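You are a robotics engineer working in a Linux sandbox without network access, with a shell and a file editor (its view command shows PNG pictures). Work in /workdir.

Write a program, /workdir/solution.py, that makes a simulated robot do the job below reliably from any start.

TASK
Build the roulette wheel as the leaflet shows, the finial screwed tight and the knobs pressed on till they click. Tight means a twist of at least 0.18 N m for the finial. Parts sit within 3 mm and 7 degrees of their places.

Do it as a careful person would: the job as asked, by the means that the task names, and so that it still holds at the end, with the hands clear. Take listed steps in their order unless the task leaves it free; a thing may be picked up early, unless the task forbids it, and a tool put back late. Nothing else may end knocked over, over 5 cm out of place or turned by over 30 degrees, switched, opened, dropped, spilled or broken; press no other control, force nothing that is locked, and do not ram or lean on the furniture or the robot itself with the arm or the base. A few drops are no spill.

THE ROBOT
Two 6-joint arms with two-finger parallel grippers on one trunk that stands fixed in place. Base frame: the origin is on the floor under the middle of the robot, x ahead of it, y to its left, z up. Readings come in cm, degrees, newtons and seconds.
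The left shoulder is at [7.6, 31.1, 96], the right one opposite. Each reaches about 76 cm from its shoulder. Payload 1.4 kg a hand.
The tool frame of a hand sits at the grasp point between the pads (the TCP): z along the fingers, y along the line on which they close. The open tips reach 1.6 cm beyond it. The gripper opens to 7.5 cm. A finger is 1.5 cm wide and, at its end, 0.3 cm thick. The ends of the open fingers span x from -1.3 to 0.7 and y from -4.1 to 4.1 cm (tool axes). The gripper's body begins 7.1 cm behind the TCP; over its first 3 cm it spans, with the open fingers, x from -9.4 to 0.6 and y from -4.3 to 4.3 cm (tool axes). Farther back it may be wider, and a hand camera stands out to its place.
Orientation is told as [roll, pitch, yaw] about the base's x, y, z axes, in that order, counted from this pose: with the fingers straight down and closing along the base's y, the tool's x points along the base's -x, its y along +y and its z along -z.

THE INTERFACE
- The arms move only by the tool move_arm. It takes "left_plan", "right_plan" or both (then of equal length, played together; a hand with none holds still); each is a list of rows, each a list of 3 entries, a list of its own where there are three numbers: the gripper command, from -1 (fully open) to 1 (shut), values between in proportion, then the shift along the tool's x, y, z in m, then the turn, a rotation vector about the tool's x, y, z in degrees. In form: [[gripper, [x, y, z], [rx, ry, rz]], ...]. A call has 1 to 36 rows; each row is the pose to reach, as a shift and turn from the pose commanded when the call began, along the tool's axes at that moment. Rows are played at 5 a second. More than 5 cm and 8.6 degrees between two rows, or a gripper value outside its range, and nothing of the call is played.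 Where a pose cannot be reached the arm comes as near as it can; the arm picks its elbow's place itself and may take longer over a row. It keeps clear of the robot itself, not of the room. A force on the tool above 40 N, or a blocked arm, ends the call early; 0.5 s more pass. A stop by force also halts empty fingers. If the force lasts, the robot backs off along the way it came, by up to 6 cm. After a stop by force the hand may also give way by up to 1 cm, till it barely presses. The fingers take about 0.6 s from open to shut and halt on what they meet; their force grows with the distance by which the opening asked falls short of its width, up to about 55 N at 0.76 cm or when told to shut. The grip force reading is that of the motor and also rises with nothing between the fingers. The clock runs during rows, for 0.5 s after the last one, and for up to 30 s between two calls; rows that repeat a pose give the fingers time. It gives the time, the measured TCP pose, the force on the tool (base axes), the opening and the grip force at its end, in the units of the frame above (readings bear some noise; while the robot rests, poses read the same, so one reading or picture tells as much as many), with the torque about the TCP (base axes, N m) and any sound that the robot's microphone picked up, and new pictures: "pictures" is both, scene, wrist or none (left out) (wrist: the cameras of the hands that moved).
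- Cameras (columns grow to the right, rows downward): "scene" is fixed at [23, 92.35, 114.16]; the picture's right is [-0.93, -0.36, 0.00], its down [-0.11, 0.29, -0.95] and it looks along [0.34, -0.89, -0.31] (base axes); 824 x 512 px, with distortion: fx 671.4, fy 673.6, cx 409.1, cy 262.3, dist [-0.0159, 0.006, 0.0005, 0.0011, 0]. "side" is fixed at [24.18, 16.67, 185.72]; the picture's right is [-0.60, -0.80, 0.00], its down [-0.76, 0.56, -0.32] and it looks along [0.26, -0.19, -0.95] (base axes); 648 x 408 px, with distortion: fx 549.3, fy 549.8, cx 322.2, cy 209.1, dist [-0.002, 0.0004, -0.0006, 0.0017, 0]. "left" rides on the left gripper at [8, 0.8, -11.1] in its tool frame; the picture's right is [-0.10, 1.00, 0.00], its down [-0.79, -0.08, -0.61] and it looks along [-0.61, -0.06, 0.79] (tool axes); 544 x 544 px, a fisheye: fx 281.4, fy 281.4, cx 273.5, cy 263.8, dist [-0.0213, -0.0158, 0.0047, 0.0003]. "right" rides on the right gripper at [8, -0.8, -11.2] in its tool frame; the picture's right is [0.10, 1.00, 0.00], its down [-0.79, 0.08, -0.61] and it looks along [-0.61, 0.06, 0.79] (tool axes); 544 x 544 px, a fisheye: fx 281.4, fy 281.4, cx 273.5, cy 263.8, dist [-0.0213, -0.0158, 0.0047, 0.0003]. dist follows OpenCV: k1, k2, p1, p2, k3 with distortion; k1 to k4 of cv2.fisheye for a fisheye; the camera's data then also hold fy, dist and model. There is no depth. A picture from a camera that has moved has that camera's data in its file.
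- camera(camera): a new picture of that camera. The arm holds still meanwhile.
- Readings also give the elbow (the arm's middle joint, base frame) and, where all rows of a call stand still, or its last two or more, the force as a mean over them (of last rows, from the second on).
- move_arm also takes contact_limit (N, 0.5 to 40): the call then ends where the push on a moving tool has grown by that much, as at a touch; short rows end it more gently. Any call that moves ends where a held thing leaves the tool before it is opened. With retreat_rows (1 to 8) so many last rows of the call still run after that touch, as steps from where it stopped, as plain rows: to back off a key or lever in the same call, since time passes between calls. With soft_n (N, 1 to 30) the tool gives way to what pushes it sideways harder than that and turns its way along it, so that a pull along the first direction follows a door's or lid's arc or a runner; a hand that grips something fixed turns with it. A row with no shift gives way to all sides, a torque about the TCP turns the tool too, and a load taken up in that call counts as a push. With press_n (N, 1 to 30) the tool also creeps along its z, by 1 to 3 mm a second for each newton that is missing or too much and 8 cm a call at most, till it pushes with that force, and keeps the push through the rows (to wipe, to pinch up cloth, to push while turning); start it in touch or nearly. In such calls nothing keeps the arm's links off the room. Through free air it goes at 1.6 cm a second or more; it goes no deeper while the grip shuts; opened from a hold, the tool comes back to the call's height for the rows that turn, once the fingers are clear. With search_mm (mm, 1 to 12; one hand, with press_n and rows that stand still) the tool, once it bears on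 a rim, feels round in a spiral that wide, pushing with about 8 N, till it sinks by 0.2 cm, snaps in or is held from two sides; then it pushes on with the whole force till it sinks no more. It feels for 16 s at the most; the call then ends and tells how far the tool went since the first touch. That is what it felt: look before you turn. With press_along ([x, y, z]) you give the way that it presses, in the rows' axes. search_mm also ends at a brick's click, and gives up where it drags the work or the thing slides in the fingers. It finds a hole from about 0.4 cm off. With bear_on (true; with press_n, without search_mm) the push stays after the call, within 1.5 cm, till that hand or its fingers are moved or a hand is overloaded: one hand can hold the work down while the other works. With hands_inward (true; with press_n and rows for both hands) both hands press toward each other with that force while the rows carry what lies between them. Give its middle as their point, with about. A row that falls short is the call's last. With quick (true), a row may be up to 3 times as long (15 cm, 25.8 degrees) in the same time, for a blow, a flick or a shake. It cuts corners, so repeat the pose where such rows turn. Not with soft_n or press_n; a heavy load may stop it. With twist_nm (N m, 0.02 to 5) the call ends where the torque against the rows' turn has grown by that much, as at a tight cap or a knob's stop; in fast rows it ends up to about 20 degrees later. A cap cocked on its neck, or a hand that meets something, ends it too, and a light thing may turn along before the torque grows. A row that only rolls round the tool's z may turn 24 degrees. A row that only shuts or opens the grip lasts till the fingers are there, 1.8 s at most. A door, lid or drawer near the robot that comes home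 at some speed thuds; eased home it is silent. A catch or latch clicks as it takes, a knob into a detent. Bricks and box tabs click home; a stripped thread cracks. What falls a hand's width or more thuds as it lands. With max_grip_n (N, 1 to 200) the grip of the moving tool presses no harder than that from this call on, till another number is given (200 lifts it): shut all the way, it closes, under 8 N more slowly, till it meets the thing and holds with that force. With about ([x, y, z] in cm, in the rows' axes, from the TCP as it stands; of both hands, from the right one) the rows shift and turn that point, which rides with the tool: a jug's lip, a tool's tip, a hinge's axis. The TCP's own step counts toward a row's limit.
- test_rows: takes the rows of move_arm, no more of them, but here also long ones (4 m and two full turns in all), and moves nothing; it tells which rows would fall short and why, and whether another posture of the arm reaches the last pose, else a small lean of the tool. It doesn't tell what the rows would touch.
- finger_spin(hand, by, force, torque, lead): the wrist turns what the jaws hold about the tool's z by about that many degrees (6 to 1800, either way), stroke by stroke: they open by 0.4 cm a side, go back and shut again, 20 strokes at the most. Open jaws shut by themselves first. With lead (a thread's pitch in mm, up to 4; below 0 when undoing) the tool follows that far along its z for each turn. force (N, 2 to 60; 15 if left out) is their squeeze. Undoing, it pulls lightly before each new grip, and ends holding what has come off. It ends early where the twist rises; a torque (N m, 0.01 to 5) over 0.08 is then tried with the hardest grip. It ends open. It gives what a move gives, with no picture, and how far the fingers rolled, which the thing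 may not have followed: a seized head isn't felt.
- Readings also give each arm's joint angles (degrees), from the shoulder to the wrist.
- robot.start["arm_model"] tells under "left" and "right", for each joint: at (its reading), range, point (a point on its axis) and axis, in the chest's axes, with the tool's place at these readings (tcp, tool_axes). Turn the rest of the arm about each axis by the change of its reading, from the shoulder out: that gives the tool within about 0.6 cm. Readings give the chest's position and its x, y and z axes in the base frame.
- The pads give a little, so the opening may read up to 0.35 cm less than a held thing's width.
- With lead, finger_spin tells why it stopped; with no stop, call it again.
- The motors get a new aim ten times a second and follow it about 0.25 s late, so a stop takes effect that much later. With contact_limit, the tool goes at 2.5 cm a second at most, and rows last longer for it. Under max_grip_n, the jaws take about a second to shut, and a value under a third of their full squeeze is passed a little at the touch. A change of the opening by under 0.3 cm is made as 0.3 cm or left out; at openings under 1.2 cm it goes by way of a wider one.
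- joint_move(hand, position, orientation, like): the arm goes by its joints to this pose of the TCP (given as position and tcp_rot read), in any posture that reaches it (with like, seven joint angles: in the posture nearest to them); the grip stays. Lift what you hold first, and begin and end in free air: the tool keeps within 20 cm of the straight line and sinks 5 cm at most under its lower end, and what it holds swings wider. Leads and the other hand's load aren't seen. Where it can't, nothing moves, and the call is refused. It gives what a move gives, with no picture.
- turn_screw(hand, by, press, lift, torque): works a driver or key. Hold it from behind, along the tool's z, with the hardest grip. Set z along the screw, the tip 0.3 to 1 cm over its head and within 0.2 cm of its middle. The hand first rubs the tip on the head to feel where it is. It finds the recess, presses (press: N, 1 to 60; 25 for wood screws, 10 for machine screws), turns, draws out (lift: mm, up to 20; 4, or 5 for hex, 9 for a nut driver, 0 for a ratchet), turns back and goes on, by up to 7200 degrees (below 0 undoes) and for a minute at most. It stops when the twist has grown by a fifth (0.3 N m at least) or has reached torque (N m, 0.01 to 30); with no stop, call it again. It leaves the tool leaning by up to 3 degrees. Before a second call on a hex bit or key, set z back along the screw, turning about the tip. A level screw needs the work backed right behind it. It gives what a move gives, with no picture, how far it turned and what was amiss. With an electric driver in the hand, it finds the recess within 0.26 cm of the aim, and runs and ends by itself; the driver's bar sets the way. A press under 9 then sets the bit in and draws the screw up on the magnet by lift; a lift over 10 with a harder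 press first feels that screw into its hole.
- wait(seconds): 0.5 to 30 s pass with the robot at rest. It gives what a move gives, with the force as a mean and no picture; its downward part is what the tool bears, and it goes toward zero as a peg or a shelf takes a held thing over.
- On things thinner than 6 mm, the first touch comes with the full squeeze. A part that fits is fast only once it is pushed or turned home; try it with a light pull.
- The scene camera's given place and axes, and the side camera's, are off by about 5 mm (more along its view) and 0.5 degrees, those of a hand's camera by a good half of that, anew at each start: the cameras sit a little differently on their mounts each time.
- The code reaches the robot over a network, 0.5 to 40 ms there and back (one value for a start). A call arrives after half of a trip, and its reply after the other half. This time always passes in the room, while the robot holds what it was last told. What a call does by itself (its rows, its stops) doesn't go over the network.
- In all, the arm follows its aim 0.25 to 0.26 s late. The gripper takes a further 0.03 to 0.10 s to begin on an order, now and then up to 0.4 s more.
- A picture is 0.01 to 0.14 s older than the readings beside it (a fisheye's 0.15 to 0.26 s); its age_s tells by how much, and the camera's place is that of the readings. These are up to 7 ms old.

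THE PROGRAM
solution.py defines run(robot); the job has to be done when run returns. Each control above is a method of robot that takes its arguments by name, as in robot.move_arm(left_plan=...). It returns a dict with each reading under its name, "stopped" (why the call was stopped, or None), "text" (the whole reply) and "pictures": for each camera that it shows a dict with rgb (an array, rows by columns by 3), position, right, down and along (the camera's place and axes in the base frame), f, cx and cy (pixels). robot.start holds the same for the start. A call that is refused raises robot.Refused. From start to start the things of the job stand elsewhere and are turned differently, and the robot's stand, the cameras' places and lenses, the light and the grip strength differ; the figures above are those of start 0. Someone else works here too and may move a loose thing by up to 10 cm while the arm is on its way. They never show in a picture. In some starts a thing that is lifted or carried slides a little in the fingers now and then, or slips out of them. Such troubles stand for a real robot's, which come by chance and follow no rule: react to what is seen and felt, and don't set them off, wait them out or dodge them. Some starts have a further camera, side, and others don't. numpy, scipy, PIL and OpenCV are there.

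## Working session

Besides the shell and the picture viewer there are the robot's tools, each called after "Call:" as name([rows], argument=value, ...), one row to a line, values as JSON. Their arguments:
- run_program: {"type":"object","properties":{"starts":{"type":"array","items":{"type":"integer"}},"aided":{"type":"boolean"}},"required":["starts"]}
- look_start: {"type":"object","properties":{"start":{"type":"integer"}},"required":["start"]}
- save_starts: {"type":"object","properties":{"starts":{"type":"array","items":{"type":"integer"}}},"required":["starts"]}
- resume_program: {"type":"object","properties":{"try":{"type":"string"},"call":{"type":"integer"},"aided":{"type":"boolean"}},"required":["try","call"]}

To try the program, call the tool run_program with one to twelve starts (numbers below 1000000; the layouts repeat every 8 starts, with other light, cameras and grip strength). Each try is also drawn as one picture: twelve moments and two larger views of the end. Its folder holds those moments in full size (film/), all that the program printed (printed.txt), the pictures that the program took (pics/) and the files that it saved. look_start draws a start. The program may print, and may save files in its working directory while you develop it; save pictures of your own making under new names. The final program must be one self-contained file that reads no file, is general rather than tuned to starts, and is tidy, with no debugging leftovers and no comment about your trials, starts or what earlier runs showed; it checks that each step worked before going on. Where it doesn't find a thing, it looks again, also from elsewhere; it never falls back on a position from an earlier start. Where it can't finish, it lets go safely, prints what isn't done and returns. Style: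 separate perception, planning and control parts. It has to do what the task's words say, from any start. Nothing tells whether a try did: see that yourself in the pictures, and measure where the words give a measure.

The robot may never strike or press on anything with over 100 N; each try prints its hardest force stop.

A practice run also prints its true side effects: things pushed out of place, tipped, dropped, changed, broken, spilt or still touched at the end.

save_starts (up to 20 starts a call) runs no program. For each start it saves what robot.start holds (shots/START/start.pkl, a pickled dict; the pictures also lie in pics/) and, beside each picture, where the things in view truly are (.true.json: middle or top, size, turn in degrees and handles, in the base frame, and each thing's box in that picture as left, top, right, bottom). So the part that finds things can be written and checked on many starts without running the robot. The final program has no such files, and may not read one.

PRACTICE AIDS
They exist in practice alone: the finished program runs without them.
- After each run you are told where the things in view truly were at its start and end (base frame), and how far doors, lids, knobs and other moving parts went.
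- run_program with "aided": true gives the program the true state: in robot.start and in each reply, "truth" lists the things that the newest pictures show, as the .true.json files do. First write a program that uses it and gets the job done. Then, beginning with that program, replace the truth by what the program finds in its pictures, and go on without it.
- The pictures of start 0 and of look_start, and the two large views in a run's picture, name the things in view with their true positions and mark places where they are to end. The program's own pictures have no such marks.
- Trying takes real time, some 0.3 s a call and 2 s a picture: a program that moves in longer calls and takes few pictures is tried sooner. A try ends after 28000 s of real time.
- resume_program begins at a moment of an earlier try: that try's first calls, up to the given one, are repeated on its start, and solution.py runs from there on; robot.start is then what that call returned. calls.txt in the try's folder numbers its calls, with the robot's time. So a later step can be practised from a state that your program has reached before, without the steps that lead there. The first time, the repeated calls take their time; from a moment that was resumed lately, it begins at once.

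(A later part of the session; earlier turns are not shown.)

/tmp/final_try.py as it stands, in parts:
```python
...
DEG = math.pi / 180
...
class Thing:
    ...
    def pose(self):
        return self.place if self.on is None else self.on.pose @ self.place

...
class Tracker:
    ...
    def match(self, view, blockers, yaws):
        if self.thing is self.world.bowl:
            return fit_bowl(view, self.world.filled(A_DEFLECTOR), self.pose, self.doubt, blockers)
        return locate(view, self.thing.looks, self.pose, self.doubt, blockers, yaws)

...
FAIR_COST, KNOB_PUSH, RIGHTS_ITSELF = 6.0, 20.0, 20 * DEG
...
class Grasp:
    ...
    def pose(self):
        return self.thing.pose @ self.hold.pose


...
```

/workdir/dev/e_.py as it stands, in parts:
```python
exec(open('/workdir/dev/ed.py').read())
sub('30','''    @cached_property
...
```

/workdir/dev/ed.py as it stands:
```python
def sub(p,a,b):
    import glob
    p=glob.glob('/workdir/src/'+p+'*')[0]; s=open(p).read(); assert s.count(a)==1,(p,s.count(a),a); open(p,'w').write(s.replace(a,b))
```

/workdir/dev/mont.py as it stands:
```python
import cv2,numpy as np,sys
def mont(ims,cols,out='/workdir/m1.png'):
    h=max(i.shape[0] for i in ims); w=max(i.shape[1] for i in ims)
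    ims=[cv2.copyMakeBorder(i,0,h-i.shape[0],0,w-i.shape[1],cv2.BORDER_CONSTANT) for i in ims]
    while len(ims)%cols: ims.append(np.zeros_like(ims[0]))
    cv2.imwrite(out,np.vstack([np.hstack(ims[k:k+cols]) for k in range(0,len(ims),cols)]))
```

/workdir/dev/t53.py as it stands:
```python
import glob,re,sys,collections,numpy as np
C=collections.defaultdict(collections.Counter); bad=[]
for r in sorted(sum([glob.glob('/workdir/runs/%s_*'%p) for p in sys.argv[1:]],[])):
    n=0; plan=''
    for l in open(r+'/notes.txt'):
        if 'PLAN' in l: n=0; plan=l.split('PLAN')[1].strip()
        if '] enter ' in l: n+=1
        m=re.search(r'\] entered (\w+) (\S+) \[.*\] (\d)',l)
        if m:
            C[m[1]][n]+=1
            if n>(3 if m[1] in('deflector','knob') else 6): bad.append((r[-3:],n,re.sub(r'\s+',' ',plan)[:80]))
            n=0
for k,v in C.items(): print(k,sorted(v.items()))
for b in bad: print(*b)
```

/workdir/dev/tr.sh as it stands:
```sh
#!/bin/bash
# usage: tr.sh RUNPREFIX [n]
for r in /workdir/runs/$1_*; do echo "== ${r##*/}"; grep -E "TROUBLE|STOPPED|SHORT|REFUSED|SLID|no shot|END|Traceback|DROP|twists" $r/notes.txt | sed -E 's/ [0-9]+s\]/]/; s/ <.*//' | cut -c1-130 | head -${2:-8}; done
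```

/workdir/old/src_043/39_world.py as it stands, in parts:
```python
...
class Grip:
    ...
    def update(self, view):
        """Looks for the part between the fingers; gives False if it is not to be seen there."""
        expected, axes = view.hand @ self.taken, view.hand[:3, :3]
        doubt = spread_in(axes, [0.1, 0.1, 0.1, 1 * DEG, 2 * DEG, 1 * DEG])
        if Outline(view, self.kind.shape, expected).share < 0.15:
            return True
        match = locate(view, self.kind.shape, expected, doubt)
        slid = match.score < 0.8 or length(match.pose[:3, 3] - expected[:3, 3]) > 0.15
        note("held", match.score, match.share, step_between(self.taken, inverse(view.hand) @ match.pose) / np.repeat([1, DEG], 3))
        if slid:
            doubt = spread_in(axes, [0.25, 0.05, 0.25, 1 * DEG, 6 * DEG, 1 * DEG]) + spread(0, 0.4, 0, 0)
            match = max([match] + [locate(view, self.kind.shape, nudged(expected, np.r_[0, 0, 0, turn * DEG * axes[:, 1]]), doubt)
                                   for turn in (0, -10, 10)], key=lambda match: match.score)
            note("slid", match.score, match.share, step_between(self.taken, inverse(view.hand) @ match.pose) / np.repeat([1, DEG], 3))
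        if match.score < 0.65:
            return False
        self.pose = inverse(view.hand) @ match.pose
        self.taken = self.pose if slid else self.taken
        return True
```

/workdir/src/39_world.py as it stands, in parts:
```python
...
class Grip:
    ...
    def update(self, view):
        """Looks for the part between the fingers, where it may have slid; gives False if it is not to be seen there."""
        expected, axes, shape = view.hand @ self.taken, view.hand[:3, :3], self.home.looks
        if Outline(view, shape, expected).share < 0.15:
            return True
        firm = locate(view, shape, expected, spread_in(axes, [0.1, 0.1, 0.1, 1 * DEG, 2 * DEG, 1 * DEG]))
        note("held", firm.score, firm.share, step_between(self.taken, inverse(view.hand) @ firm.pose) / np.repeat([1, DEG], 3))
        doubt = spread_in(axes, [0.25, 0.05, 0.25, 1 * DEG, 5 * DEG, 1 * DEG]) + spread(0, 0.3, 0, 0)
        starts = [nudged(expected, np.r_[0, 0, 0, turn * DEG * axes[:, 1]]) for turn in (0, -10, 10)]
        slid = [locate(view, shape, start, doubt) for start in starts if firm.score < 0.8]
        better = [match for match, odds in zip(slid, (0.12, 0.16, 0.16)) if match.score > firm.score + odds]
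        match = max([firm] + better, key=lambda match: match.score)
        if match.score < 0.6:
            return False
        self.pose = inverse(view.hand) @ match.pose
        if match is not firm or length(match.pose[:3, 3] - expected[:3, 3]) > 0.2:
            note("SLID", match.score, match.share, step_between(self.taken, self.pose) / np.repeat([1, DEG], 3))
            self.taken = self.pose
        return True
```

```bash
cd /workdir; grep -n FAIR_COST src/*; cat src/53_wheel.py | sed -n 120,207p; for s in 063_start265 063_start270 063_start264 063_start268; do echo == $s; grep -h "PLAN deflector\|shift" runs/$s/notes.txt | cut -c1-150; done
```

```text
src/52_grasps.py:6:FAIR_COST, KNOB_PUSH, RIGHTS_ITSELF = 6.0, 20.0, 20 * DEG
src/52_grasps.py:199:    fair = [item for item in each if item.cost < FAIR_COST]
src/52_grasps.py:229:    if at_once.cost < 2.5 * FAIR_COST:
src/90_job.py:50:        if kind is A_DEFLECTOR and plan.cost > FAIR_COST and any(part.on for part in loose) and self.turn_slots_near():
            runs.append([])
    return max(runs, key=len)


def plan_stroke(world, arms, finial, wanted):
    """The stroke that comes nearest to a wanted span, with the hand as upright as may be."""
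    found = []
    for arm, lean in itertools.product(arms, LEANS[:8]):
        yaws = free_yaws(world, arm, finial, lean)
        if len(yaws) > 2:
            span, middle = min(wanted, yaws[0] - yaws[-1]), (yaws[0] + yaws[-1]) / 2
            far = length((finial.point - arm.model.base)[:2])
            found.append((span / wanted - 0.25 * lean_cost(lean) - 0.01 * far,
                          Stroke(arm, lean, middle + span / 2, middle - span / 2)))
    if not found:
        raise Trouble("no arm can turn the finial")
    return max(found, key=lambda item: item[0])[1]


def plan_spin(world, arms):
    """How far to spin the rotor clockwise so that an empty pin faces the nearer arm; 0 if there is no need."""
    arm = min(arms, key=lambda arm: length(world.bowl.point - arm.model.base))
    seats = world.open_seats(A_KNOB)
    if any(grasp.cost < 2 for seat in seats for grasp in Reach(world, arm, seat).best()):
        return 0.0
    facing = heading(arm.model.base - world.bowl.point)
    bearings = np.array([heading(seat.point - world.bowl.point) for seat in seats])
    angle = ((bearings - facing + 25 * DEG) % (2 * math.pi)).min() - 25 * DEG
    return angle if angle > 25 * DEG else 0.0


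def rotor_tipped(rotor, toward, angle=ROTOR_PLAY):
    """How the rotor and all on it move when it is pressed down at a point off its middle."""
    out = direction(heading(toward - rotor.point))
    pivot = rotor.point + ROTOR_PIVOT * out
    return frame(pivot, rotation(angle * np.cross(UP, out))) @ frame(-pivot)


@dataclass
class Brake:
    """The helper's shut finger tips on a point of the rotor's rim, and the stroke that clears them."""
    pose: np.ndarray
    point: np.ndarray
    strength: float
    stroke: Stroke


def brake_poses(world, helper, rotor, point):
    """The poses that have the helper's shut finger tips on a point of the rotor, with room to sink."""
    space, sunk = Space(world, helper, rotor), Space(world, helper, rotor, without=[rotor])
    tips = np.array([(x, y, FINGER_TIP) for x in (finger_slant(FINGER_TIP), FINGER_FRONT) for y in (-0.33, 0.33)])
    sinking = 0.6 * direction(heading(point - rotor.point)) - 0.7 * UP
    for roll, lean in itertools.product((-90, -45, 0, 45, 90), range(5, 46, 5)):
        axes = hand_axes(heading(point - helper.model.base), lean * DEG) @ rot_z(roll * DEG)
        pose = frame(point - axes @ tips[np.argsort(tips @ axes[2])[:2]].mean(axis=0), axes)
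        above = min(space.room(raised(pose, rise), 0, reserve=3.5 * DEG) for rise in (0.7, 3))
        if above > 0.4 and sunk.room(shifted(pose, sinking), 0) > 0.2:
            yield pose


def gap_between_arms(worker, pose, true, reckoned):
    """How far an arm with its hand at a pose is from the other's balls, truly and as the robot reckons."""
    joints = worker.joints(pose)
    if joints is None:
        return -np.inf
    return min(ball_gap(body_balls(worker, joints, 4.4), true), ball_gap(reckoned_balls(worker, joints), reckoned))


def plan_brakes(world, stroke, finial):
    """Ways for the other hand to hold the rotor still while the finial is tightened, the best first."""
    worker, helper, rotor, found = stroke.arm.model, stroke.arm.other.model, finial.on, []
    yaws = free_yaws(world, stroke.arm, finial, stroke.lean)
    span = min(5, len(yaws) - 1)
    for swing in np.array([0, -25, 25, -50, 50]) * DEG:
        point = rotor.point + BRAKE_RADIUS * direction(heading(helper.base - rotor.point) + swing) + 1.4 * UP
        sweep = [rotor_tipped(rotor, point) @ grasp_pose(A_FINIAL, finial.pose, yaw, stroke.lean) for yaw in yaws]
        for pose in brake_poses(world, stroke.arm.other, rotor, point):
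            joints, strength = helper.joints(pose), min(helper.strength(pose, point), 14)
            aim = joints + helper.strain(joints, -strength * UP, point)
            balls = body_balls(helper, joints, 0), reckoned_balls(helper, aim)
            gaps = [gap_between_arms(worker, hand, *balls) for hand in sweep]
            gap, first = max((min(*gaps[k:k + span + 1], 4) - 0.01 * abs(2 * k + span + 1 - len(yaws)), k)
                             for k in range(len(yaws) - span))
            cramped = max(0, 1.5 - gap) + max(0, 0.5 - reckoned_room(helper, aim))
            if gap > 0:
                turn = Stroke(stroke.arm, stroke.lean, yaws[first], yaws[first + span])
                found.append((strength + 0.5 * gap - 2 * cramped + tilt_of(pose), Brake(pose, point, strength, turn)))
    return [brake for _, brake in sorted(found, key=lambda item: -item[0])]
== 063_start265
[71 135s] PLAN deflector right 4.9 lean 40 yaws -47 1 [ 62.41 -32.44] [57.61  4.61 77.47]
[93 163s] PLAN deflector right 5.1 lean 40 yaws -47 -269 [ 59.27 -29.19] [46.36 15.55 77.23]
[170 293s] PLAN deflector right 1.0 lean 10 yaws -49 -44 [ 52.93 -22.32] [38.62 -3.31 77.17]
[194 319s] PLAN deflector right 1.6 lean 25 yaws -49 46 [ 55.72 -25.59] [54.26 -2.92 77.16]
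[217 345s] PLAN deflector right 1.3 lean 15 yaws -49 -269 [ 56.5  -19.01] [46.56 -6.53 77.22]
[242 373s] PLAN deflector right 2.1 lean 25 yaws -48 1 [ 59.4  -22.47] [35.53  4.18 77.14]
[265 398s] shift right 225.00 1 [-6. -8.  0.  0.  0. 60.]
[277 417s] PLAN deflector right 3.9 lean 30 yaws -48 -35 [ 62.29 -26.01] [32.82  2.89 77.47]
[304 453s] PLAN deflector right 4.5 lean 40 yaws -48 10 [ 65.27 -29.48] [39.75  7.61 77.32]
== 063_start270
[71 129s] PLAN deflector right 5.3 lean 45 yaws -53 -268 [ 59.06 -33.34] [46.34 15.91 77.53]
[107 168s] PLAN deflector right 5.1 lean 45 yaws -53 2 [ 62.89 -30.41] [57.69  5.55 77.44]
[131 194s] PLAN deflector right 1.7 lean 25 yaws -54 47 [ 55.97 -29.66] [54.72 -2.51 77.46]
[154 220s] PLAN deflector right 0.8 lean 10 yaws -54 -43 [ 53.23 -26.03] [39.22 -3.21 77.41]
[178 247s] PLAN deflector right 1.1 lean 20 yaws -54 48 [ 50.36 -22.2 ] [38.4  12.59 77.44]
[201 273s] PLAN deflector right 0.8 lean 10 yaws -54 -268 [ 54.46 -19.32] [47.02 -5.89 77.5 ]
[226 302s] PLAN deflector right 1.0 lean 15 yaws -54 2 [ 57.05 -23.06] [35.76  4.43 77.34]
[249 330s] shift right 225.00 1 [-5. -9.  0.  0.  0. 60.]
[261 348s] PLAN deflector right 1.9 lean 25 yaws -54 10 [ 59.71 -26.81] [41.31  7.17 77.53]
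== 063_start264
[71 126s] PLAN deflector right 2.8 lean 30 yaws 90 -2 [ 48.23 -20.16] [59.29 -7.9  77.33]
[96 157s] PLAN deflector right 2.3 lean 25 yaws 90 88 [ 53.21 -20.14] [48.59  3.52 77.22]
[119 181s] PLAN deflector right 1.3 lean 15 yaws 90 43 [ 48.11 -24.72] [51.72 -4.22 77.44]
[143 209s] shift right 210.00 1 [-9. -3.  0.  0.  0. 60.]
[155 222s] PLAN deflector right 5.8 lean 45 yaws -270 8 [ 53.04 -24.79] [62.6   0.85 77.33]
[191 269s] PLAN deflector right 1.0 lean 15 yaws -89 52 [ 47.97 -33.8 ] [42.86  6.28 77.4 ]
[215 297s] PLAN deflector right 0.7 lean 10 yaws -89 8 [ 52.99 -33.8 ] [40.75 -1.94 77.34]
[240 328s] shift right 157.50 -1 [-1.  0.  0.  0.  0. 60.]
[253 343s] PLAN deflector right 2.4 lean 25 yaws -269 21 [ 52.69 -29.31] [45.94  9.57 77.33]
[283 378s] PLAN deflector right 1.1 lean 10 yaws 90 -24 [ 47.69 -29.37] [39.74  4.26 77.4 ]
[309 410s] shift right 240.00 1 [1. 7. 0. 0. 0. 0.]
[322 428s] shift left 127.50 -1 [0. 4. 0. 0. 0. 0.]
== 063_start268
[71 131s] PLAN deflector right 3.8 lean 35 yaws -40 -1 [ 61.16 -34.18] [56.46  2.84 77.37]
[100 164s] PLAN deflector right 3.9 lean 35 yaws -40 89 [ 57.62 -31.28] [45.68 13.98 77.38]
[125 191s] PLAN deflector right 0.8 lean 10 yaws -40 -46 [ 53.69 -28.25] [37.68 -4.67 77.33]
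[148 217s] PLAN deflector right 1.0 lean 20 yaws -41 45 [ 57.11 -24.44] [53.16 -4.73 77.35]
[172 240s] PLAN deflector right 0.5 lean 10 yaws -41 89 [ 50.21 -25.15] [45.36 -8.06 77.28]
[194 263s] PLAN deflector right 0.5 lean 10 yaws -41 -1 [ 53.48 -21.35] [34.54  2.97 77.26]
[217 288s] PLAN deflector right 1.5 lean 25 yaws -40 45 [ 60.31 -27.37] [37.67 10.96 77.31]
[244 317s] shift right 225.00 1 [-4. -6.  0.  0.  0. 60.]
[256 333s] PLAN deflector right 2.9 lean 30 yaws -40 10 [ 63.69 -30.37] [40.12  7.31 77.37]
```

```bash
cd /workdir; for f in dev/t50.py dev/t51.py dev/t52.py; do echo "## $f"; head -30 $f; done; cat dev/lib.py | head -70; cat dev/build.sh
```

```text
## dev/t50.py
from lib import *
import re
def note(*a,quiet=False): pass
import lib; lib.note=note
rng=np.random.default_rng(0); out={'bowl':[], 'cross':[]}
for run in sys.argv[1:]:
    cks=sorted(int(f.split('_')[-1][:-4]) for f in glob.glob(f'/workdir/runs/{run}/ck_*.pkl'))
    L=[(int(m[1]),m[2],float(m[3])) for l in open(f'/workdir/runs/{run}/notes.txt') for m in [re.match(r'\[(\d+) .*?\] see (bowl|cross) ([\d.]+)',l)] if m]
    want={k:(n,s) for k,n,s in L[::3]}
    for k,side,view in views_at(run,set(want)):
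        n,s=want[k]; job=load_ck(run,max(c for c in cks if c<=k)); w=job.world
        th=w.bowl if n=='bowl' else (w.fitted(A_CROSS) or [None])[0]
        if th is None: continue
        def sc(pose):
            t=Tracker(w,th,spread(.5,.3,.4*DEG,(4 if n=='cross' else 2)*DEG),pose)
            m=t.match(view,w.blockers(th),np.array([0,-8,8,-16,16] if n=='cross' else [0])*DEG); return m
        m0=sc(th.pose)
        if m0.score<.6: continue
        res=[]
        for d,yaw in [(2.5,0),(4,0),(6,0),(9,0),(0,22),(0,45)]:
            m=sc(nudged(m0.pose,np.r_[d*direction(rng.uniform(0,7)),0,0,yaw*DEG*(1.5 if n=='cross' and yaw==22 else 1)]))
            st=step_between(m0.pose,m.pose); ok=length(st[:3])<.4 and abs(st[5])<4*DEG
            res.append(0 if ok or m.share<.15 else m.score)
        out[n].append([m0.score]+res)
for n,v in out.items():
    v=np.array(v); print(n,len(v)); print(np.percentile(v,[5,50,90,100],axis=0))
## dev/t51.py
from lib import *
import re
for run in sorted(sum([glob.glob('/workdir/runs/%s_*'%p) for p in sys.argv[1:]],[])):
    run=run.split('/')[-1]; N=open(f'/workdir/runs/{run}/notes.txt').read().split('\n')
    cks=sorted(int(f.split('_')[-1][:-4]) for f in glob.glob(f'/workdir/runs/{run}/ck_*.pkl'))
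    out=[]
    for i,l in enumerate(N):
        m=re.match(r'\[(\d+) .*PLAN knob (\w+) ([\d.]+) lean (\S+) yaws (\S+) (\S+) \[.*?\] \[(.*)\]',l)
        if not m: continue
        P=np.array(m[7].split(),float)
        if P[2]<80: continue
        w=load_ck(run,max(c for c in cks if c<=int(m[1]))).world; fin=w.fitted(A_FINIAL)[0]
        pose=grasp_pose(A_KNOB,frame(P),float(m[6])*DEG,float(m[4])*DEG)
        room=[fingers(g).distance(localise(pose,carry(fin.pose,FINIAL.corners))).min() for g in (0,1.39)]
        rest=[]
        for q in N[i+1:]:
            if 'PLAN' in q: break
            rest.append(q)
        ent=sum('] enter knob' in q for q in rest); sh=[float(q.split()[5]) for q in rest if 'see cross' in q]
        if not any('entered' in q for q in rest): continue
        if room[0]<.6 or ent>2 or min(sh or [0])<.3: out.append('[lean %s off %.0f room %.2f %.2f enters %d share %.2f]'%(m[4],wrapped(float(m[6])*DEG-heading(fin.point-P))/DEG,*room,ent,min(sh or [0])))
    if out: print(run[-3:],*out)
## dev/t52.py
from lib import *
import re
def note(*a,quiet=False): pass
for run in sys.argv[1:]:
    run=run.replace('_','_start'); N=open(f'/workdir/runs/{run}/notes.txt').read().split('\n')
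    cks=sorted(int(f.split('_')[-1][:-4]) for f in glob.glob(f'/workdir/runs/{run}/ck_*.pkl'))
    for l in N:
        m=re.match(r'\[(\d+) .*PLAN knob (\w+) ([\d.]+) lean (\S+) yaws (\S+) (\S+) \[.*?\] \[(.*)\]',l)
        if not m or int(m[4])>4: continue
        P=np.array(m[7].split(),float)
        nxt=[c for c in cks if c>int(m[1])]
        job=load_ck(run,max(c for c in cks if c<=int(m[1]))); w=job.world; T=w.table; T.points=T.place(np.dstack(np.meshgrid(*map(np.arange,T.SIZE))))
        if nxt and P[2]>80:
            cr=w.fitted(A_CROSS)[0]; seats=w.open_seats(A_KNOB); fin=w.fitted(A_FINIAL)[0]
            d=min((wrapped(heading(P-fin.point)-heading(s.point-fin.point)) for s in seats),key=abs); cr.place=swung(cr.place,cr.place[:3,3],d)
        t=time.time(); p=plan_carry(w,job.arms,A_KNOB,.5)
        if p.take: print(run[-3:],'was',m[3],m[4],m[6],'now %.1f lean %.0f yaw %.0f room %.2f'%(p.cost,hand_lean(p.take.pose)/DEG,hand_yaw(p.put.pose)/DEG,finger_room(p.put.pose,w.fitted(A_FINIAL)[0])),p.put.thing.point,'%.1fs'%(time.time()-t))
        else: print(run[-3:],'was',m[3],m[4],m[6],'none')
"""loads src modules into one namespace for dev scripts"""
import glob,os,pickle,sys,time
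for _f in sorted(glob.glob('/workdir/src/*.py')): exec(compile(open(_f).read(),_f,'exec'),globals())
np.set_printoptions(precision=2,suppress=True,linewidth=200)
from mont import mont
def crop(view,P,r,size=400,matches=(),gamma=0.7):
    u=view.project(np.array(P,float)); h=2*r*281/length(view.eye-P); s=size/h
    M=np.array([[s,0,size/2-s*u[0]],[0,s,size/2-s*u[1]]])
    im=cv2.warpAffine((255*(view.rgb[:,:,::-1]/255.)**gamma).astype(np.uint8),M,(size,size),flags=cv2.INTER_CUBIC)
    for m in matches:
        if m.outline is None: continue
        px=view.project(carry(m.pose,m.outline.rows[:,:3])) @M[:,:2].T+M[:,2]
        for p,w in zip(px,m.weights): cv2.circle(im,tuple(np.round(p*8).astype(int)),12,(0,0,255) if w>.4 else (255,0,0),-1,cv2.LINE_AA,3)
        cv2.putText(im,'%.2f'%m.score,(2,14),0,.5,(255,255,255))
    return im
BASES={'left':np.array([6,30,96.]),'right':np.array([6,-30,96.])}
def read_pose_(rep,side): return frame(rep[side+'_position'],Rotation.from_euler('xyz',rep[side+'_tcp_rot'],degrees=True).as_matrix()@HAND_DOWN)
def cam_pose_(pic):
    u,_,vt=np.linalg.svd(np.array([pic['right'],pic['down'],pic['along']],float).T); return frame(pic['position'],u@vt)
def logpics(run,tag=None): return [e for e in pickle.load(open(f'/workdir/runs/{run}/log.pkl','rb')) if e['kind']=='pic' and (tag is None or e['tag']==tag)]
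import traceback
def note(*a,quiet=False): print(*a)
def load_ck(run,name,robot=None):
    class U(pickle.Unpickler):
        def persistent_load(s,k): return robot if k=='robot' else globals()[k]
    return U(open(f'/workdir/runs/{run}/ck_{name}.pkl','rb')).load()
def load_log(run):
    f=open(f'/workdir/runs/{run}/log.pkl','rb'); first=pickle.load(f)
    if not isinstance(first,dict): return first
    L=[]
    while True:
        try: L.append(pickle.load(f))
        except Exception: return first,L
class ReplayEnd(Exception): pass
class Replay:
    class Refused(Exception): pass
    def __init__(s,run,at=0):
        s.start,s.log=load_log(run); s.i=at
    def __getattr__(s,name):
        if name.startswith('_'): raise AttributeError(name)
        def call(**kw):
            if s.i>=len(s.log) or s.log[s.i][0]!=name: raise ReplayEnd((s.i,name))
            s.i+=1; return s.log[s.i-1][2]
        return call
import json
KINDS={'bowl':A_BOWL,'bearing':A_BEARING,'rotor':A_ROTOR,'turret':A_TURRET,'cross':A_CROSS,'deflector':A_DEFLECTOR,'finial':A_FINIAL,'knob':A_KNOB}
def tpose(t): return upright([*t['centre'][:2],t['foot_top_z'][0]],t['yaw']*DEG)
def true_things(k):
    seen={}
    for f in glob.glob(f'/workdir/shots/{k}/pics/*.true.json')+glob.glob(f'/workdir/shots/{k}/*.true.json'):
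        j=json.load(open(f)); j=j if isinstance(j,list) else [v for v in j.values() if isinstance(v,list)][0]
        for t in j: seen[(t['name'],tuple(t['centre']))]=t
    T=[Thing(KINDS[t['name'].split()[-1]],tpose(t)) for t in seen.values()]
    d=[t.pose for t in T if t.kind is A_DEFLECTOR]; m=np.mean([p[:3,3] for p in d],0); m[2]=74
    return T+[Thing(A_TRAY,upright(m,yaw_of(d[0])))]
def ideal(side): return ArmModel(BASES[side],frame((8,.8 if side=='left' else -.8,-11.1)),None)
def load_survey(r):
    d=pickle.load(open('/workdir/dev/surveys.pkl','rb'))[r]; M=[]
    for b,m,e in d['models']: M.append(ArmModel(b,m,d['shots'][0][1])); M[-1].errors=e
    shots=[Shot(M[k],p,j,g) for k,p,j,g in d['shots']]
    for m in M: m.cloth=cloth_round([s.view() for s in shots if s.model is m],d['bowl'])
    return M,shots,d['bowl']
def views_at(run,calls=None,ck=None,keep=lambda k,side,j:True):
    """views of logged pictures, with the arm models of a checkpoint"""
    cks=sorted(int(f.split('_')[-1][:-4]) for f in glob.glob(f'/workdir/runs/{run}/ck_*.pkl'))
    job=load_ck(run,ck or cks[0]); f=open(f'/workdir/runs/{run}/log.pkl','rb'); last=pickle.load(f); k=0
    while calls is None or k<max(calls):
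        try: n,kw,rep=pickle.load(f)
        except Exception: break
        k+=1
#!/bin/bash
# usage: build.sh [extra code]   (dev build)
cd /workdir; (for f in src/*.py; do cat $f; echo; echo; done; cat dev/tail.py; echo "$1") > solution.py; python -m py_compile solution.py
```

```bash
cd /workdir; cp -r src src_bak_063; python - <<'EOF'
exec(open('/workdir/dev/ed.py').read())
sub('52','FAIR_COST, KNOB_PUSH, RIGHTS_ITSELF = 6.0, 20.0, 20 * DEG','FAIR_COST, HIGH_COST = 4.5, 15.0\nKNOB_PUSH, RIGHTS_ITSELF = 20.0, 20 * DEG')
sub('52','at_once.cost < 2.5 * FAIR_COST','at_once.cost < HIGH_COST')
sub('39','''        """Looks for the part between the fingers, where it may have slid; gives False if it is not to be seen there."""''',
'''        """Looks for the part between the fingers; gives False if it is not to be seen there.

        It may have slid, but a match that has it tipped or risen must be clearly better to count.
        """''')
sub('39','''        better = [match for match, odds in zip(slid, (0.12, 0.16, 0.16)) if match.score > firm.score + odds]
''','''        better = [match for match, odds in zip(slid, (0.12, 0.16, 0.16))
                  if match.score > firm.score + odds + 0.15 * (match.pose[2, 3] > expected[2, 3] + 0.2)]
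''')
EOF
diff -r src src_bak_063; dev/build.sh; df -h /workdir | tail -1; du -sh runs
```

```text
diff -r src/39_world.py src_bak_063/39_world.py
118,121c118
<         """Looks for the part between the fingers; gives False if it is not to be seen there.
< 
<         It may have slid, but a match that has it tipped or risen must be clearly better to count.
<         """
---
>         """Looks for the part between the fingers, where it may have slid; gives False if it is not to be seen there."""
130,131c127
<         better = [match for match, odds in zip(slid, (0.12, 0.16, 0.16))
<                   if match.score > firm.score + odds + 0.15 * (match.pose[2, 3] > expected[2, 3] + 0.2)]
---
>         better = [match for match, odds in zip(slid, (0.12, 0.16, 0.16)) if match.score > firm.score + odds]
diff -r src/52_grasps.py src_bak_063/52_grasps.py
6,7c6
< FAIR_COST, HIGH_COST = 4.5, 15.0
< KNOB_PUSH, RIGHTS_ITSELF = 20.0, 20 * DEG
---
> FAIR_COST, KNOB_PUSH, RIGHTS_ITSELF = 6.0, 20.0, 20 * DEG
230c229
<     if at_once.cost < HIGH_COST:
---
>     if at_once.cost < 2.5 * FAIR_COST:
/dev/vda        252G   32G   50G  39% /
30G	runs
```

```bash
cd /workdir; for d in runs/00* runs/01* runs/02* runs/03* runs/04* runs/05*; do rm -rf $d/pics $d/log.pkl $d/seek_*.pkl; done; du -sh runs; df -h /workdir | tail -1
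```

```text
14G	runs
/dev/vda        252G   17G   66G  20% /
```

Call:
run_program(starts=[272,273,274,275,276,277,278,279])

```text
start 272: the program ran to its end; ended at 2055 s after 923 calls; force stops 0; side effects: none; picture: runs/064_start272/film.png
truly, at the start (base frame, cm): roulette bowl middle [59.9, 4.3, 76.8], turned -91.0 degrees; ball bearing middle [49.1, 28.5, 74.5], turned -85.0 degrees; roulette rotor middle [67.3, -22.5, 79.0], turned -92.0 degrees; turret middle [42.5, 28.5, 75.7], turned -119.0 degrees; handle cross middle [65.0, 27.5, 74.7], turned -45.0 degrees; ball deflector middle [48.8, -19.2, 76.0], turned -89.0 degrees; ball deflector middle [48.9, -23.8, 76.0], turned -89.0 degrees; ball deflector middle [48.9, -28.4, 76.0], turned -89.0 degrees; ball deflector middle [49.0, -33.0, 76.0], turned -89.0 degrees; ball deflector middle [53.8, -19.2, 76.0], turned -89.0 degrees; ball deflector middle [53.9, -23.8, 76.0], turned -89.0 degrees; ball deflector middle [53.9, -28.4, 76.0], turned -89.0 degrees; ball deflector middle [54.0, -33.0, 76.0], turned -89.0 degrees; finial middle [46.6, 34.2, 75.7], turned -92.0 degrees; handle knob middle [55.1, 36.3, 74.9], turned -79.0 degrees; handle knob middle [56.8, 44.1, 74.9], turned -95.0 degrees
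truly, at the end (base frame, cm): roulette bowl middle [50.6, 5.0, 76.8], turned 100.0 degrees; ball bearing middle [50.7, 5.0, 75.5], turned -17.0 degrees; roulette rotor middle [50.7, 5.0, 81.0], turned -100.0 degrees; turret middle [50.7, 5.1, 82.1], turned 168.0 degrees; handle cross middle [50.7, 5.1, 84.5], turned -119.0 degrees; ball deflector middle [48.8, 16.0, 78.0], turned 10.0 degrees; ball deflector middle [57.1, 14.1, 78.0], turned 55.0 degrees; ball deflector middle [44.2, -4.1, 78.0], turned 55.0 degrees; ball deflector middle [59.8, -1.4, 78.0], turned 145.0 degrees; ball deflector middle [61.6, 6.9, 78.0], turned 99.0 degrees; ball deflector middle [52.5, -6.0, 78.0], turned 10.0 degrees; ball deflector middle [41.5, 11.4, 78.0], turned -35.0 degrees; ball deflector middle [39.6, 3.1, 78.0], turned 100.0 degrees; finial middle [50.7, 5.0, 86.7], turned 169.0 degrees; handle knob middle [54.8, 2.9, 85.3], turned 57.0 degrees; handle knob middle [52.9, 9.1, 85.3], turned 162.0 degrees
The wheel is built.

start 273: the program ran to its end; ended at 1714 s after 764 calls; force stops 0; side effects: none; picture: runs/064_start273/film.png
truly, at the start (base frame, cm): roulette bowl middle [47.4, 4.2, 76.8], turned -45.0 degrees; ball bearing middle [17.7, 12.0, 74.5], turned -66.0 degrees; roulette rotor middle [71.6, -11.0, 79.0], turned -41.0 degrees; turret middle [27.6, 14.7, 75.7], turned -43.0 degrees; handle cross middle [33.5, 22.9, 74.7], turned -23.0 degrees; ball deflector middle [53.6, -22.8, 76.0], turned -48.0 degrees; ball deflector middle [56.7, -26.2, 76.0], turned -48.0 degrees; ball deflector middle [59.8, -29.6, 76.0], turned -48.0 degrees; ball deflector middle [62.8, -33.0, 76.0], turned -48.0 degrees; ball deflector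 middle [57.3, -19.4, 76.0], turned -48.0 degrees; ball deflector middle [60.4, -22.9, 76.0], turned -48.0 degrees; ball deflector middle [63.5, -26.3, 76.0], turned -48.0 degrees; ball deflector middle [66.6, -29.7, 76.0], turned -48.0 degrees; finial middle [23.7, 7.0, 75.7], turned -18.0 degrees; handle knob middle [17.4, 20.2, 74.9], turned -43.0 degrees; handle knob middle [20.9, 18.1, 74.9], turned -16.0 degrees
truly, at the end (base frame, cm): roulette bowl middle [42.4, -3.8, 76.8], turned 10.0 degrees; ball bearing middle [42.4, -3.8, 75.5], turned 176.0 degrees; roulette rotor middle [42.4, -3.8, 81.0], turned -145.0 degrees; turret middle [42.4, -3.9, 82.1], turned -162.0 degrees; handle cross middle [42.4, -3.8, 84.5], turned 145.0 degrees; ball deflector middle [44.4, -14.8, 78.0], turned 10.0 degrees; ball deflector middle [31.5, -5.7, 78.0], turned 99.0 degrees; ball deflector middle [53.4, -1.9, 78.0], turned 100.0 degrees; ball deflector middle [33.3, 2.6, 78.0], turned -36.0 degrees; ball deflector middle [51.6, -10.2, 78.0], turned 145.0 degrees; ball deflector middle [36.0, -13.0, 78.0], turned 55.0 degrees; ball deflector middle [40.5, 7.2, 78.0], turned 10.0 degrees; ball deflector middle [48.8, 5.3, 78.0], turned 55.0 degrees; finial middle [42.4, -3.8, 86.7], turned 91.0 degrees; handle knob middle [46.2, -6.4, 85.3], turned -49.0 degrees; handle knob middle [39.8, -7.6, 85.3], turned 9.0 degrees
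The wheel is built.

start 274: the program ran to its end; ended at 1616 s after 745 calls; force stops 0; side effects: none; picture: runs/064_start274/film.png
truly, at the start (base frame, cm): roulette bowl middle [34.1, -30.6, 76.8], turned -91.0 degrees; ball bearing middle [17.6, -7.4, 74.5], turned -86.0 degrees; roulette rotor middle [42.3, -59.8, 79.0], turned -89.0 degrees; turret middle [28.1, -7.8, 75.7], turned -94.0 degrees; handle cross middle [43.6, -6.9, 74.7], turned -18.0 degrees; ball deflector middle [22.8, -51.2, 76.0], turned -100.0 degrees; ball deflector middle [22.0, -55.7, 76.0], turned -100.0 degrees; ball deflector middle [21.2, -60.3, 76.0], turned -100.0 degrees; ball deflector middle [20.4, -64.8, 76.0], turned -100.0 degrees; ball deflector middle [27.7, -52.1, 76.0], turned -100.0 degrees; ball deflector middle [26.9, -56.6, 76.0], turned -100.0 degrees; ball deflector middle [26.1, -61.1, 76.0], turned -100.0 degrees; ball deflector middle [25.3, -65.7, 76.0], turned -100.0 degrees; finial middle [18.2, 0.9, 75.7], turned -86.0 degrees; handle knob middle [26.8, -12.2, 74.9], turned -75.0 degrees; handle knob middle [40.9, 8.2, 74.9], turned -94.0 degrees
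truly, at the end (base frame, cm): roulette bowl middle [34.2, -30.6, 76.8], turned -91.0 degrees; ball bearing middle [34.2, -30.6, 75.5], turned 49.0 degrees; roulette rotor middle [34.2, -30.6, 81.0], turned 127.0 degrees; turret middle [34.2, -30.7, 82.1], turned 37.0 degrees; handle cross middle [34.2, -30.7, 84.5], turned 126.0 degrees; ball deflector middle [41.9, -38.7, 78.0], turned -46.0 degrees; ball deflector middle [26.4, -22.6, 78.0], turned -46.0 degrees; ball deflector middle [45.3, -30.9, 78.0], turned -91.0 degrees; ball deflector middle [23.0, -30.4, 78.0], turned 89.0 degrees; ball deflector middle [34.4, -19.5, 78.0], turned -1.0 degrees; ball deflector middle [33.9, -41.8, 78.0], turned -2.0 degrees; ball deflector middle [42.2, -22.9, 78.0], turned 44.0 degrees; ball deflector middle [26.1, -38.3, 78.0], turned 44.0 degrees; finial middle [34.2, -30.6, 86.7], turned 70.0 degrees; handle knob middle [37.9, -28.0, 85.3], turned -129.0 degrees; handle knob middle [36.9, -34.4, 85.3], turned -149.0 degrees
The wheel is built.

start 275: the program ran to its end; ended at 1478 s after 698 calls; force stops 0; side effects: none; picture: runs/064_start275/film.png
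truly, at the start (base frame, cm): roulette bowl middle [32.9, -30.8, 76.8], turned -89.0 degrees; ball bearing middle [22.3, -5.6, 74.5], turned -118.0 degrees; roulette rotor middle [42.8, -61.1, 79.0], turned -94.0 degrees; turret middle [29.3, -6.4, 75.7], turned -73.0 degrees; handle cross middle [42.5, -4.9, 74.7], turned -10.0 degrees; ball deflector middle [20.3, -52.5, 76.0], turned -84.0 degrees; ball deflector middle [20.7, -57.1, 76.0], turned -84.0 degrees; ball deflector middle [21.2, -61.7, 76.0], turned -84.0 degrees; ball deflector middle [21.6, -66.3, 76.0], turned -84.0 degrees; ball deflector middle [25.3, -52.0, 76.0], turned -84.0 degrees; ball deflector middle [25.7, -56.6, 76.0], turned -84.0 degrees; ball deflector middle [26.2, -61.2, 76.0], turned -84.0 degrees; ball deflector middle [26.6, -65.8, 76.0], turned -84.0 degrees; finial middle [21.7, 2.2, 75.7], turned -79.0 degrees; handle knob middle [33.5, -3.7, 74.9], turned -86.0 degrees; handle knob middle [40.5, 9.4, 74.9], turned -102.0 degrees
truly, at the end (base frame, cm): roulette bowl middle [33.1, -29.9, 76.8], turned -130.0 degrees; ball bearing middle [33.0, -29.9, 75.5], turned -43.0 degrees; roulette rotor middle [33.0, -29.9, 81.0], turned 95.0 degrees; turret middle [33.0, -29.9, 82.1], turned 31.0 degrees; handle cross middle [33.0, -29.9, 84.5], turned 101.0 degrees; ball deflector middle [33.9, -41.0, 78.0], turned -86.0 degrees; ball deflector middle [32.2, -18.8, 78.0], turned -85.0 degrees; ball deflector middle [22.0, -30.8, 78.0], turned 5.0 degrees; ball deflector middle [41.5, -37.1, 78.0], turned -131.0 degrees; ball deflector middle [24.6, -22.7, 78.0], turned 49.0 degrees; ball deflector middle [40.3, -21.4, 78.0], turned -40.0 degrees; ball deflector middle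 [25.8, -38.4, 78.0], turned -40.0 degrees; ball deflector middle [44.2, -29.0, 78.0], turned 4.0 degrees; finial middle [33.0, -29.9, 86.7], turned 17.0 degrees; handle knob middle [28.4, -30.7, 85.3], turned -130.0 degrees; handle knob middle [33.8, -34.4, 85.3], turned -155.0 degrees
The wheel is built.

start 276: the program ran to its end; ended at 1703 s after 744 calls; force stops 0; side effects: none; picture: runs/064_start276/film.png
truly, at the start (base frame, cm): roulette bowl middle [45.7, 2.4, 76.8], turned -46.0 degrees; ball bearing middle [22.5, 9.0, 74.5], turned -54.0 degrees; roulette rotor middle [72.7, -15.3, 79.0], turned -39.0 degrees; turret middle [26.4, 15.0, 75.7], turned -63.0 degrees; handle cross middle [33.6, 23.0, 74.7], turned 0.0 degrees; ball deflector middle [50.3, -26.1, 76.0], turned -41.0 degrees; ball deflector middle [53.8, -29.1, 76.0], turned -41.0 degrees; ball deflector middle [57.3, -32.1, 76.0], turned -41.0 degrees; ball deflector middle [60.7, -35.1, 76.0], turned -41.0 degrees; ball deflector middle [53.6, -22.3, 76.0], turned -41.0 degrees; ball deflector middle [57.0, -25.3, 76.0], turned -41.0 degrees; ball deflector middle [60.5, -28.3, 76.0], turned -41.0 degrees; ball deflector middle [64.0, -31.3, 76.0], turned -41.0 degrees; finial middle [18.4, 5.9, 75.7], turned -54.0 degrees; handle knob middle [18.1, 15.0, 74.9], turned -52.0 degrees; handle knob middle [24.1, 35.5, 74.9], turned -17.0 degrees
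truly, at the end (base frame, cm): roulette bowl middle [42.3, -3.8, 76.8], turned 10.0 degrees; ball bearing middle [42.3, -3.8, 75.5], turned 124.0 degrees; roulette rotor middle [42.3, -3.8, 81.0], turned 111.0 degrees; turret middle [42.2, -3.8, 82.1], turned 25.0 degrees; handle cross middle [42.2, -3.9, 84.5], turned 125.0 degrees; ball deflector middle [51.3, -10.3, 78.0], turned 145.0 degrees; ball deflector middle [44.1, -14.8, 78.0], turned 9.0 degrees; ball deflector middle [48.7, 5.3, 78.0], turned 55.0 degrees; ball deflector middle [33.2, 2.6, 78.0], turned 144.0 degrees; ball deflector middle [35.8, -13.0, 78.0], turned 55.0 degrees; ball deflector middle [53.2, -2.0, 78.0], turned 100.0 degrees; ball deflector middle [31.3, -5.7, 78.0], turned 99.0 degrees; ball deflector middle [40.4, 7.1, 78.0], turned 10.0 degrees; finial middle [42.3, -3.8, 86.7], turned 116.0 degrees; handle knob middle [38.4, -6.5, 85.3], turned 30.0 degrees; handle knob middle [46.0, -1.2, 85.3], turned 53.0 degrees
The wheel is built.

start 277: the program ran to its end; ended at 1808 s after 828 calls; force stops 0; side effects: none; picture: runs/064_start277/film.png
truly, at the start (base frame, cm): roulette bowl middle [32.8, -30.3, 76.8], turned -91.0 degrees; ball bearing middle [24.6, -5.4, 74.5], turned -119.0 degrees; roulette rotor middle [43.0, -58.8, 79.0], turned -90.0 degrees; turret middle [29.2, -11.8, 75.7], turned -83.0 degrees; handle cross middle [45.7, -6.5, 74.7], turned -51.0 degrees; ball deflector middle [24.5, -50.3, 76.0], turned -104.0 degrees; ball deflector middle [23.3, -54.7, 76.0], turned -104.0 degrees; ball deflector middle [22.2, -59.2, 76.0], turned -104.0 degrees; ball deflector middle [21.0, -63.6, 76.0], turned -104.0 degrees; ball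 deflector middle [29.3, -51.5, 76.0], turned -104.0 degrees; ball deflector middle [28.2, -56.0, 76.0], turned -104.0 degrees; ball deflector middle [27.0, -60.4, 76.0], turned -104.0 degrees; ball deflector middle [25.9, -64.9, 76.0], turned -104.0 degrees; finial middle [19.9, -11.7, 75.7], turned -106.0 degrees; handle knob middle [30.9, -2.9, 74.9], turned -66.0 degrees; handle knob middle [17.0, -5.1, 74.9], turned -126.0 degrees
truly, at the end (base frame, cm): roulette bowl middle [32.2, -31.8, 76.8], turned -146.0 degrees; ball bearing middle [32.2, -31.8, 75.5], turned -62.0 degrees; roulette rotor middle [32.2, -31.8, 81.0], turned 105.0 degrees; turret middle [32.1, -31.8, 82.1], turned -37.0 degrees; handle cross middle [32.1, -31.8, 84.5], turned 109.0 degrees; ball deflector middle [23.0, -38.1, 78.0], turned -56.0 degrees; ball deflector middle [43.2, -33.8, 78.0], turned -11.0 degrees; ball deflector middle [34.2, -20.8, 78.0], turned -101.0 degrees; ball deflector middle [38.5, -41.0, 78.0], turned 34.0 degrees; ball deflector middle [25.9, -22.6, 78.0], turned 35.0 degrees; ball deflector middle [41.4, -25.5, 78.0], turned -56.0 degrees; ball deflector middle [30.1, -42.8, 78.0], turned -101.0 degrees; ball deflector middle [21.2, -29.7, 78.0], turned -10.0 degrees; finial middle [32.2, -31.8, 86.7], turned 20.0 degrees; handle knob middle [36.4, -30.3, 85.3], turned 88.0 degrees; handle knob middle [27.7, -33.3, 85.3], turned -172.0 degrees
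The wheel is built.

start 278: the program ran to its end; ended at 1962 s after 861 calls; force stops 0; side effects: none; picture: runs/064_start278/film.png
truly, at the start (base frame, cm): roulette bowl middle [47.5, 4.5, 76.8], turned -43.0 degrees; ball bearing middle [22.4, 11.8, 74.5], turned -20.0 degrees; roulette rotor middle [71.6, -14.8, 79.0], turned -51.0 degrees; turret middle [27.0, 14.7, 75.7], turned -44.0 degrees; handle cross middle [34.8, 28.4, 74.7], turned 2.0 degrees; ball deflector middle [51.2, -22.8, 76.0], turned -54.0 degrees; ball deflector middle [53.9, -26.5, 76.0], turned -54.0 degrees; ball deflector middle [56.7, -30.2, 76.0], turned -54.0 degrees; ball deflector middle [59.4, -33.9, 76.0], turned -54.0 degrees; ball deflector middle [55.2, -19.9, 76.0], turned -54.0 degrees; ball deflector middle [58.0, -23.6, 76.0], turned -54.0 degrees; ball deflector middle [60.7, -27.3, 76.0], turned -54.0 degrees; ball deflector middle [63.4, -31.0, 76.0], turned -54.0 degrees; finial middle [20.5, 2.8, 75.7], turned -9.0 degrees; handle knob middle [18.2, 20.9, 74.9], turned -31.0 degrees; handle knob middle [19.8, 16.8, 74.9], turned -56.0 degrees
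truly, at the end (base frame, cm): roulette bowl middle [44.0, -4.3, 76.8], turned 9.0 degrees; ball bearing middle [44.0, -4.3, 75.5], turned 3.0 degrees; roulette rotor middle [44.0, -4.2, 81.0], turned 98.0 degrees; turret middle [43.9, -4.3, 82.1], turned 47.0 degrees; handle cross middle [43.9, -4.3, 84.5], turned 123.0 degrees; ball deflector middle [53.1, -10.8, 78.0], turned 144.0 degrees; ball deflector middle [45.8, -15.3, 78.0], turned 9.0 degrees; ball deflector middle [33.0, -6.1, 78.0], turned 99.0 degrees; ball deflector middle [55.0, -2.5, 78.0], turned 99.0 degrees; ball deflector middle [37.5, -13.4, 78.0], turned 54.0 degrees; ball deflector middle [50.4, 4.8, 78.0], turned 54.0 degrees; ball deflector middle [34.9, 2.2, 78.0], turned -38.0 degrees; ball deflector middle [42.2, 6.7, 78.0], turned 9.0 degrees; finial middle [44.0, -4.2, 86.7], turned 16.0 degrees; handle knob middle [40.1, -6.8, 85.3], turned 7.0 degrees; handle knob middle [46.5, -8.1, 85.3], turned -33.0 degrees
The wheel is built.

start 279: the program ran to its end; ended at 1460 s after 673 calls; force stops 0; side effects: none; picture: runs/064_start279/film.png
truly, at the start (base frame, cm): roulette bowl middle [33.8, -30.9, 76.8], turned -92.0 degrees; ball bearing middle [18.9, -9.2, 74.5], turned -76.0 degrees; roulette rotor middle [43.0, -59.0, 79.0], turned -83.0 degrees; turret middle [29.5, -7.8, 75.7], turned -116.0 degrees; handle cross middle [40.0, -7.5, 74.7], turned -45.0 degrees; ball deflector middle [19.9, -52.4, 76.0], turned -80.0 degrees; ball deflector middle [20.7, -57.0, 76.0], turned -80.0 degrees; ball deflector middle [21.4, -61.5, 76.0], turned -80.0 degrees; ball deflector middle [22.2, -66.0, 76.0], turned -80.0 degrees; ball deflector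 middle [24.8, -51.6, 76.0], turned -80.0 degrees; ball deflector middle [25.6, -56.1, 76.0], turned -80.0 degrees; ball deflector middle [26.4, -60.6, 76.0], turned -80.0 degrees; ball deflector middle [27.2, -65.2, 76.0], turned -80.0 degrees; finial middle [18.4, -1.0, 75.7], turned -115.0 degrees; handle knob middle [26.7, -3.2, 74.9], turned -78.0 degrees; handle knob middle [32.1, 7.7, 74.9], turned -60.0 degrees
truly, at the end (base frame, cm): roulette bowl middle [33.8, -30.9, 76.8], turned -92.0 degrees; ball bearing middle [33.9, -30.9, 75.5], turned -132.0 degrees; roulette rotor middle [33.9, -30.9, 81.0], turned 118.0 degrees; turret middle [33.8, -30.9, 82.1], turned 1.0 degrees; handle cross middle [33.9, -31.0, 84.5], turned 114.0 degrees; ball deflector middle [34.2, -19.7, 78.0], turned -1.0 degrees; ball deflector middle [25.7, -38.5, 78.0], turned 43.0 degrees; ball deflector middle [22.7, -30.6, 78.0], turned 88.0 degrees; ball deflector middle [45.0, -31.3, 78.0], turned -92.0 degrees; ball deflector middle [33.5, -42.1, 78.0], turned -2.0 degrees; ball deflector middle [41.5, -39.0, 78.0], turned -47.0 degrees; ball deflector middle [42.0, -23.3, 78.0], turned 43.0 degrees; ball deflector middle [26.2, -22.8, 78.0], turned -47.0 degrees; finial middle [33.9, -30.9, 86.7], turned 19.0 degrees; handle knob middle [29.7, -32.8, 85.3], turned -138.0 degrees; handle knob middle [38.1, -29.1, 85.3], turned -114.0 degrees
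The wheel is built.
```

```bash
cd /workdir; dev/tr.sh 064 12; for d in runs/064_*; do echo $d snaps $(grep -c "HEARD snap" $d/notes.txt) shifts $(grep -c "] shift" $d/notes.txt) setdowns $(grep -c "set down" $d/notes.txt); done; python dev/t53.py 064
```

```text
== 064_start272
[246] TROUBLE the deflector is not where it was approach:2673
[260] TROUBLE the deflector is not where it was approach:2673
[442] TROUBLE the rotor is not where it was look:2655
[541] SLID 0.87 0.82 [ 0.4   0.02  0.32 -0.05  4.2  -0.03]
[728] twists 0.06 [0.   0.03 0.1  0.07 0.15 0.18 0.25 0.28 0.32 0.35]
[923] END
== 064_start273
[331] TROUBLE the turret is not where it was look:2655
[580] twists 0.06 [0.   0.03 0.08 0.09 0.15 0.18 0.15 0.17 0.2  0.23 0.23]
[590] twists 0.06 [0.   0.24 0.28 0.27 0.29 0.39]
[764] END
== 064_start274
[271] STOPPED move_arm stopped in row 10 (right hand): the held thing left the tool; the commanded pose is now the measured one
[271] TROUBLE the bearing slipped out of the fingers play:2396
[376] SLID 0.91 0.87 [ 0.15 -0.    0.64  0.41 -0.39 -0.07]
[607] twists 0.06 [0.   0.05 0.06 0.15 0.16 0.28 0.28 0.35]
[745] END
== 064_start275
[268] TROUBLE the bearing is not where it was look:2655
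[554] twists 0.05 [0.   0.03 0.08 0.1  0.12 0.15 0.21 0.24 0.22 0.19 0.19]
[569] twists 0.05 [0.   0.12 0.16 0.26 0.28 0.28 0.3  0.26 0.25 0.32 0.3 ]
[698] END
== 064_start276
[559] twists 0.05 [0.   0.02 0.09 0.09 0.11 0.19 0.21 0.19 0.17 0.17 0.29]
[568] twists 0.05 [0.   0.26 0.33 0.39]
[744] END
== 064_start277
[321] STOPPED move_arm stopped in row 7 (right hand): the held thing left the tool; the commanded pose is now the measured one
[321] TROUBLE the turret slipped out of the fingers play:2396
[367] SLID 0.93 0.90 [ 0.1  -0.06  0.17 -0.27 -3.14 -1.12]
[626] twists 0.04 [0.   0.09 0.1  0.17 0.18 0.26 0.2  0.27 0.23 0.24 0.24]
[636] twists 0.04 [0.   0.23 0.24 0.3  0.33 0.3 ]
[651] TROUBLE the knob is not where it was look:2655
[828] END
== 064_start278
[295] TROUBLE the rotor is not where it was look:2655
[591] twists 0.05 [0.   0.08 0.12 0.12 0.16 0.18 0.21 0.22 0.28 0.3  0.33]
[783] TROUBLE the knob is not where it was look:2655
[861] END
== 064_start279
[527] twists 0.06 [0.   0.07 0.12 0.1  0.18 0.15 0.3  0.18 0.27 0.27 0.29]
[540] twists 0.06 [0.   0.2  0.18 0.17 0.2  0.22 0.29 0.34 0.32]
[673] END
runs/064_start272 snaps 4 shifts 6 setdowns 1
runs/064_start273 snaps 4 shifts 1 setdowns 2
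runs/064_start274 snaps 4 shifts 0 setdowns 2
runs/064_start275 snaps 4 shifts 1 setdowns 0
runs/064_start276 snaps 4 shifts 1 setdowns 1
runs/064_start277 snaps 4 shifts 1 setdowns 4
runs/064_start278 snaps 4 shifts 1 setdowns 3
runs/064_start279 snaps 4 shifts 0 setdowns 0
deflector [(1, 54), (2, 12)]
bearing [(2, 8)]
rotor [(1, 2), (2, 5), (3, 1)]
turret [(3, 3), (4, 3), (5, 2)]
cross [(1, 7), (2, 1)]
finial [(0, 7), (1, 1)]
knob [(1, 29), (2, 2), (3, 1)]
```

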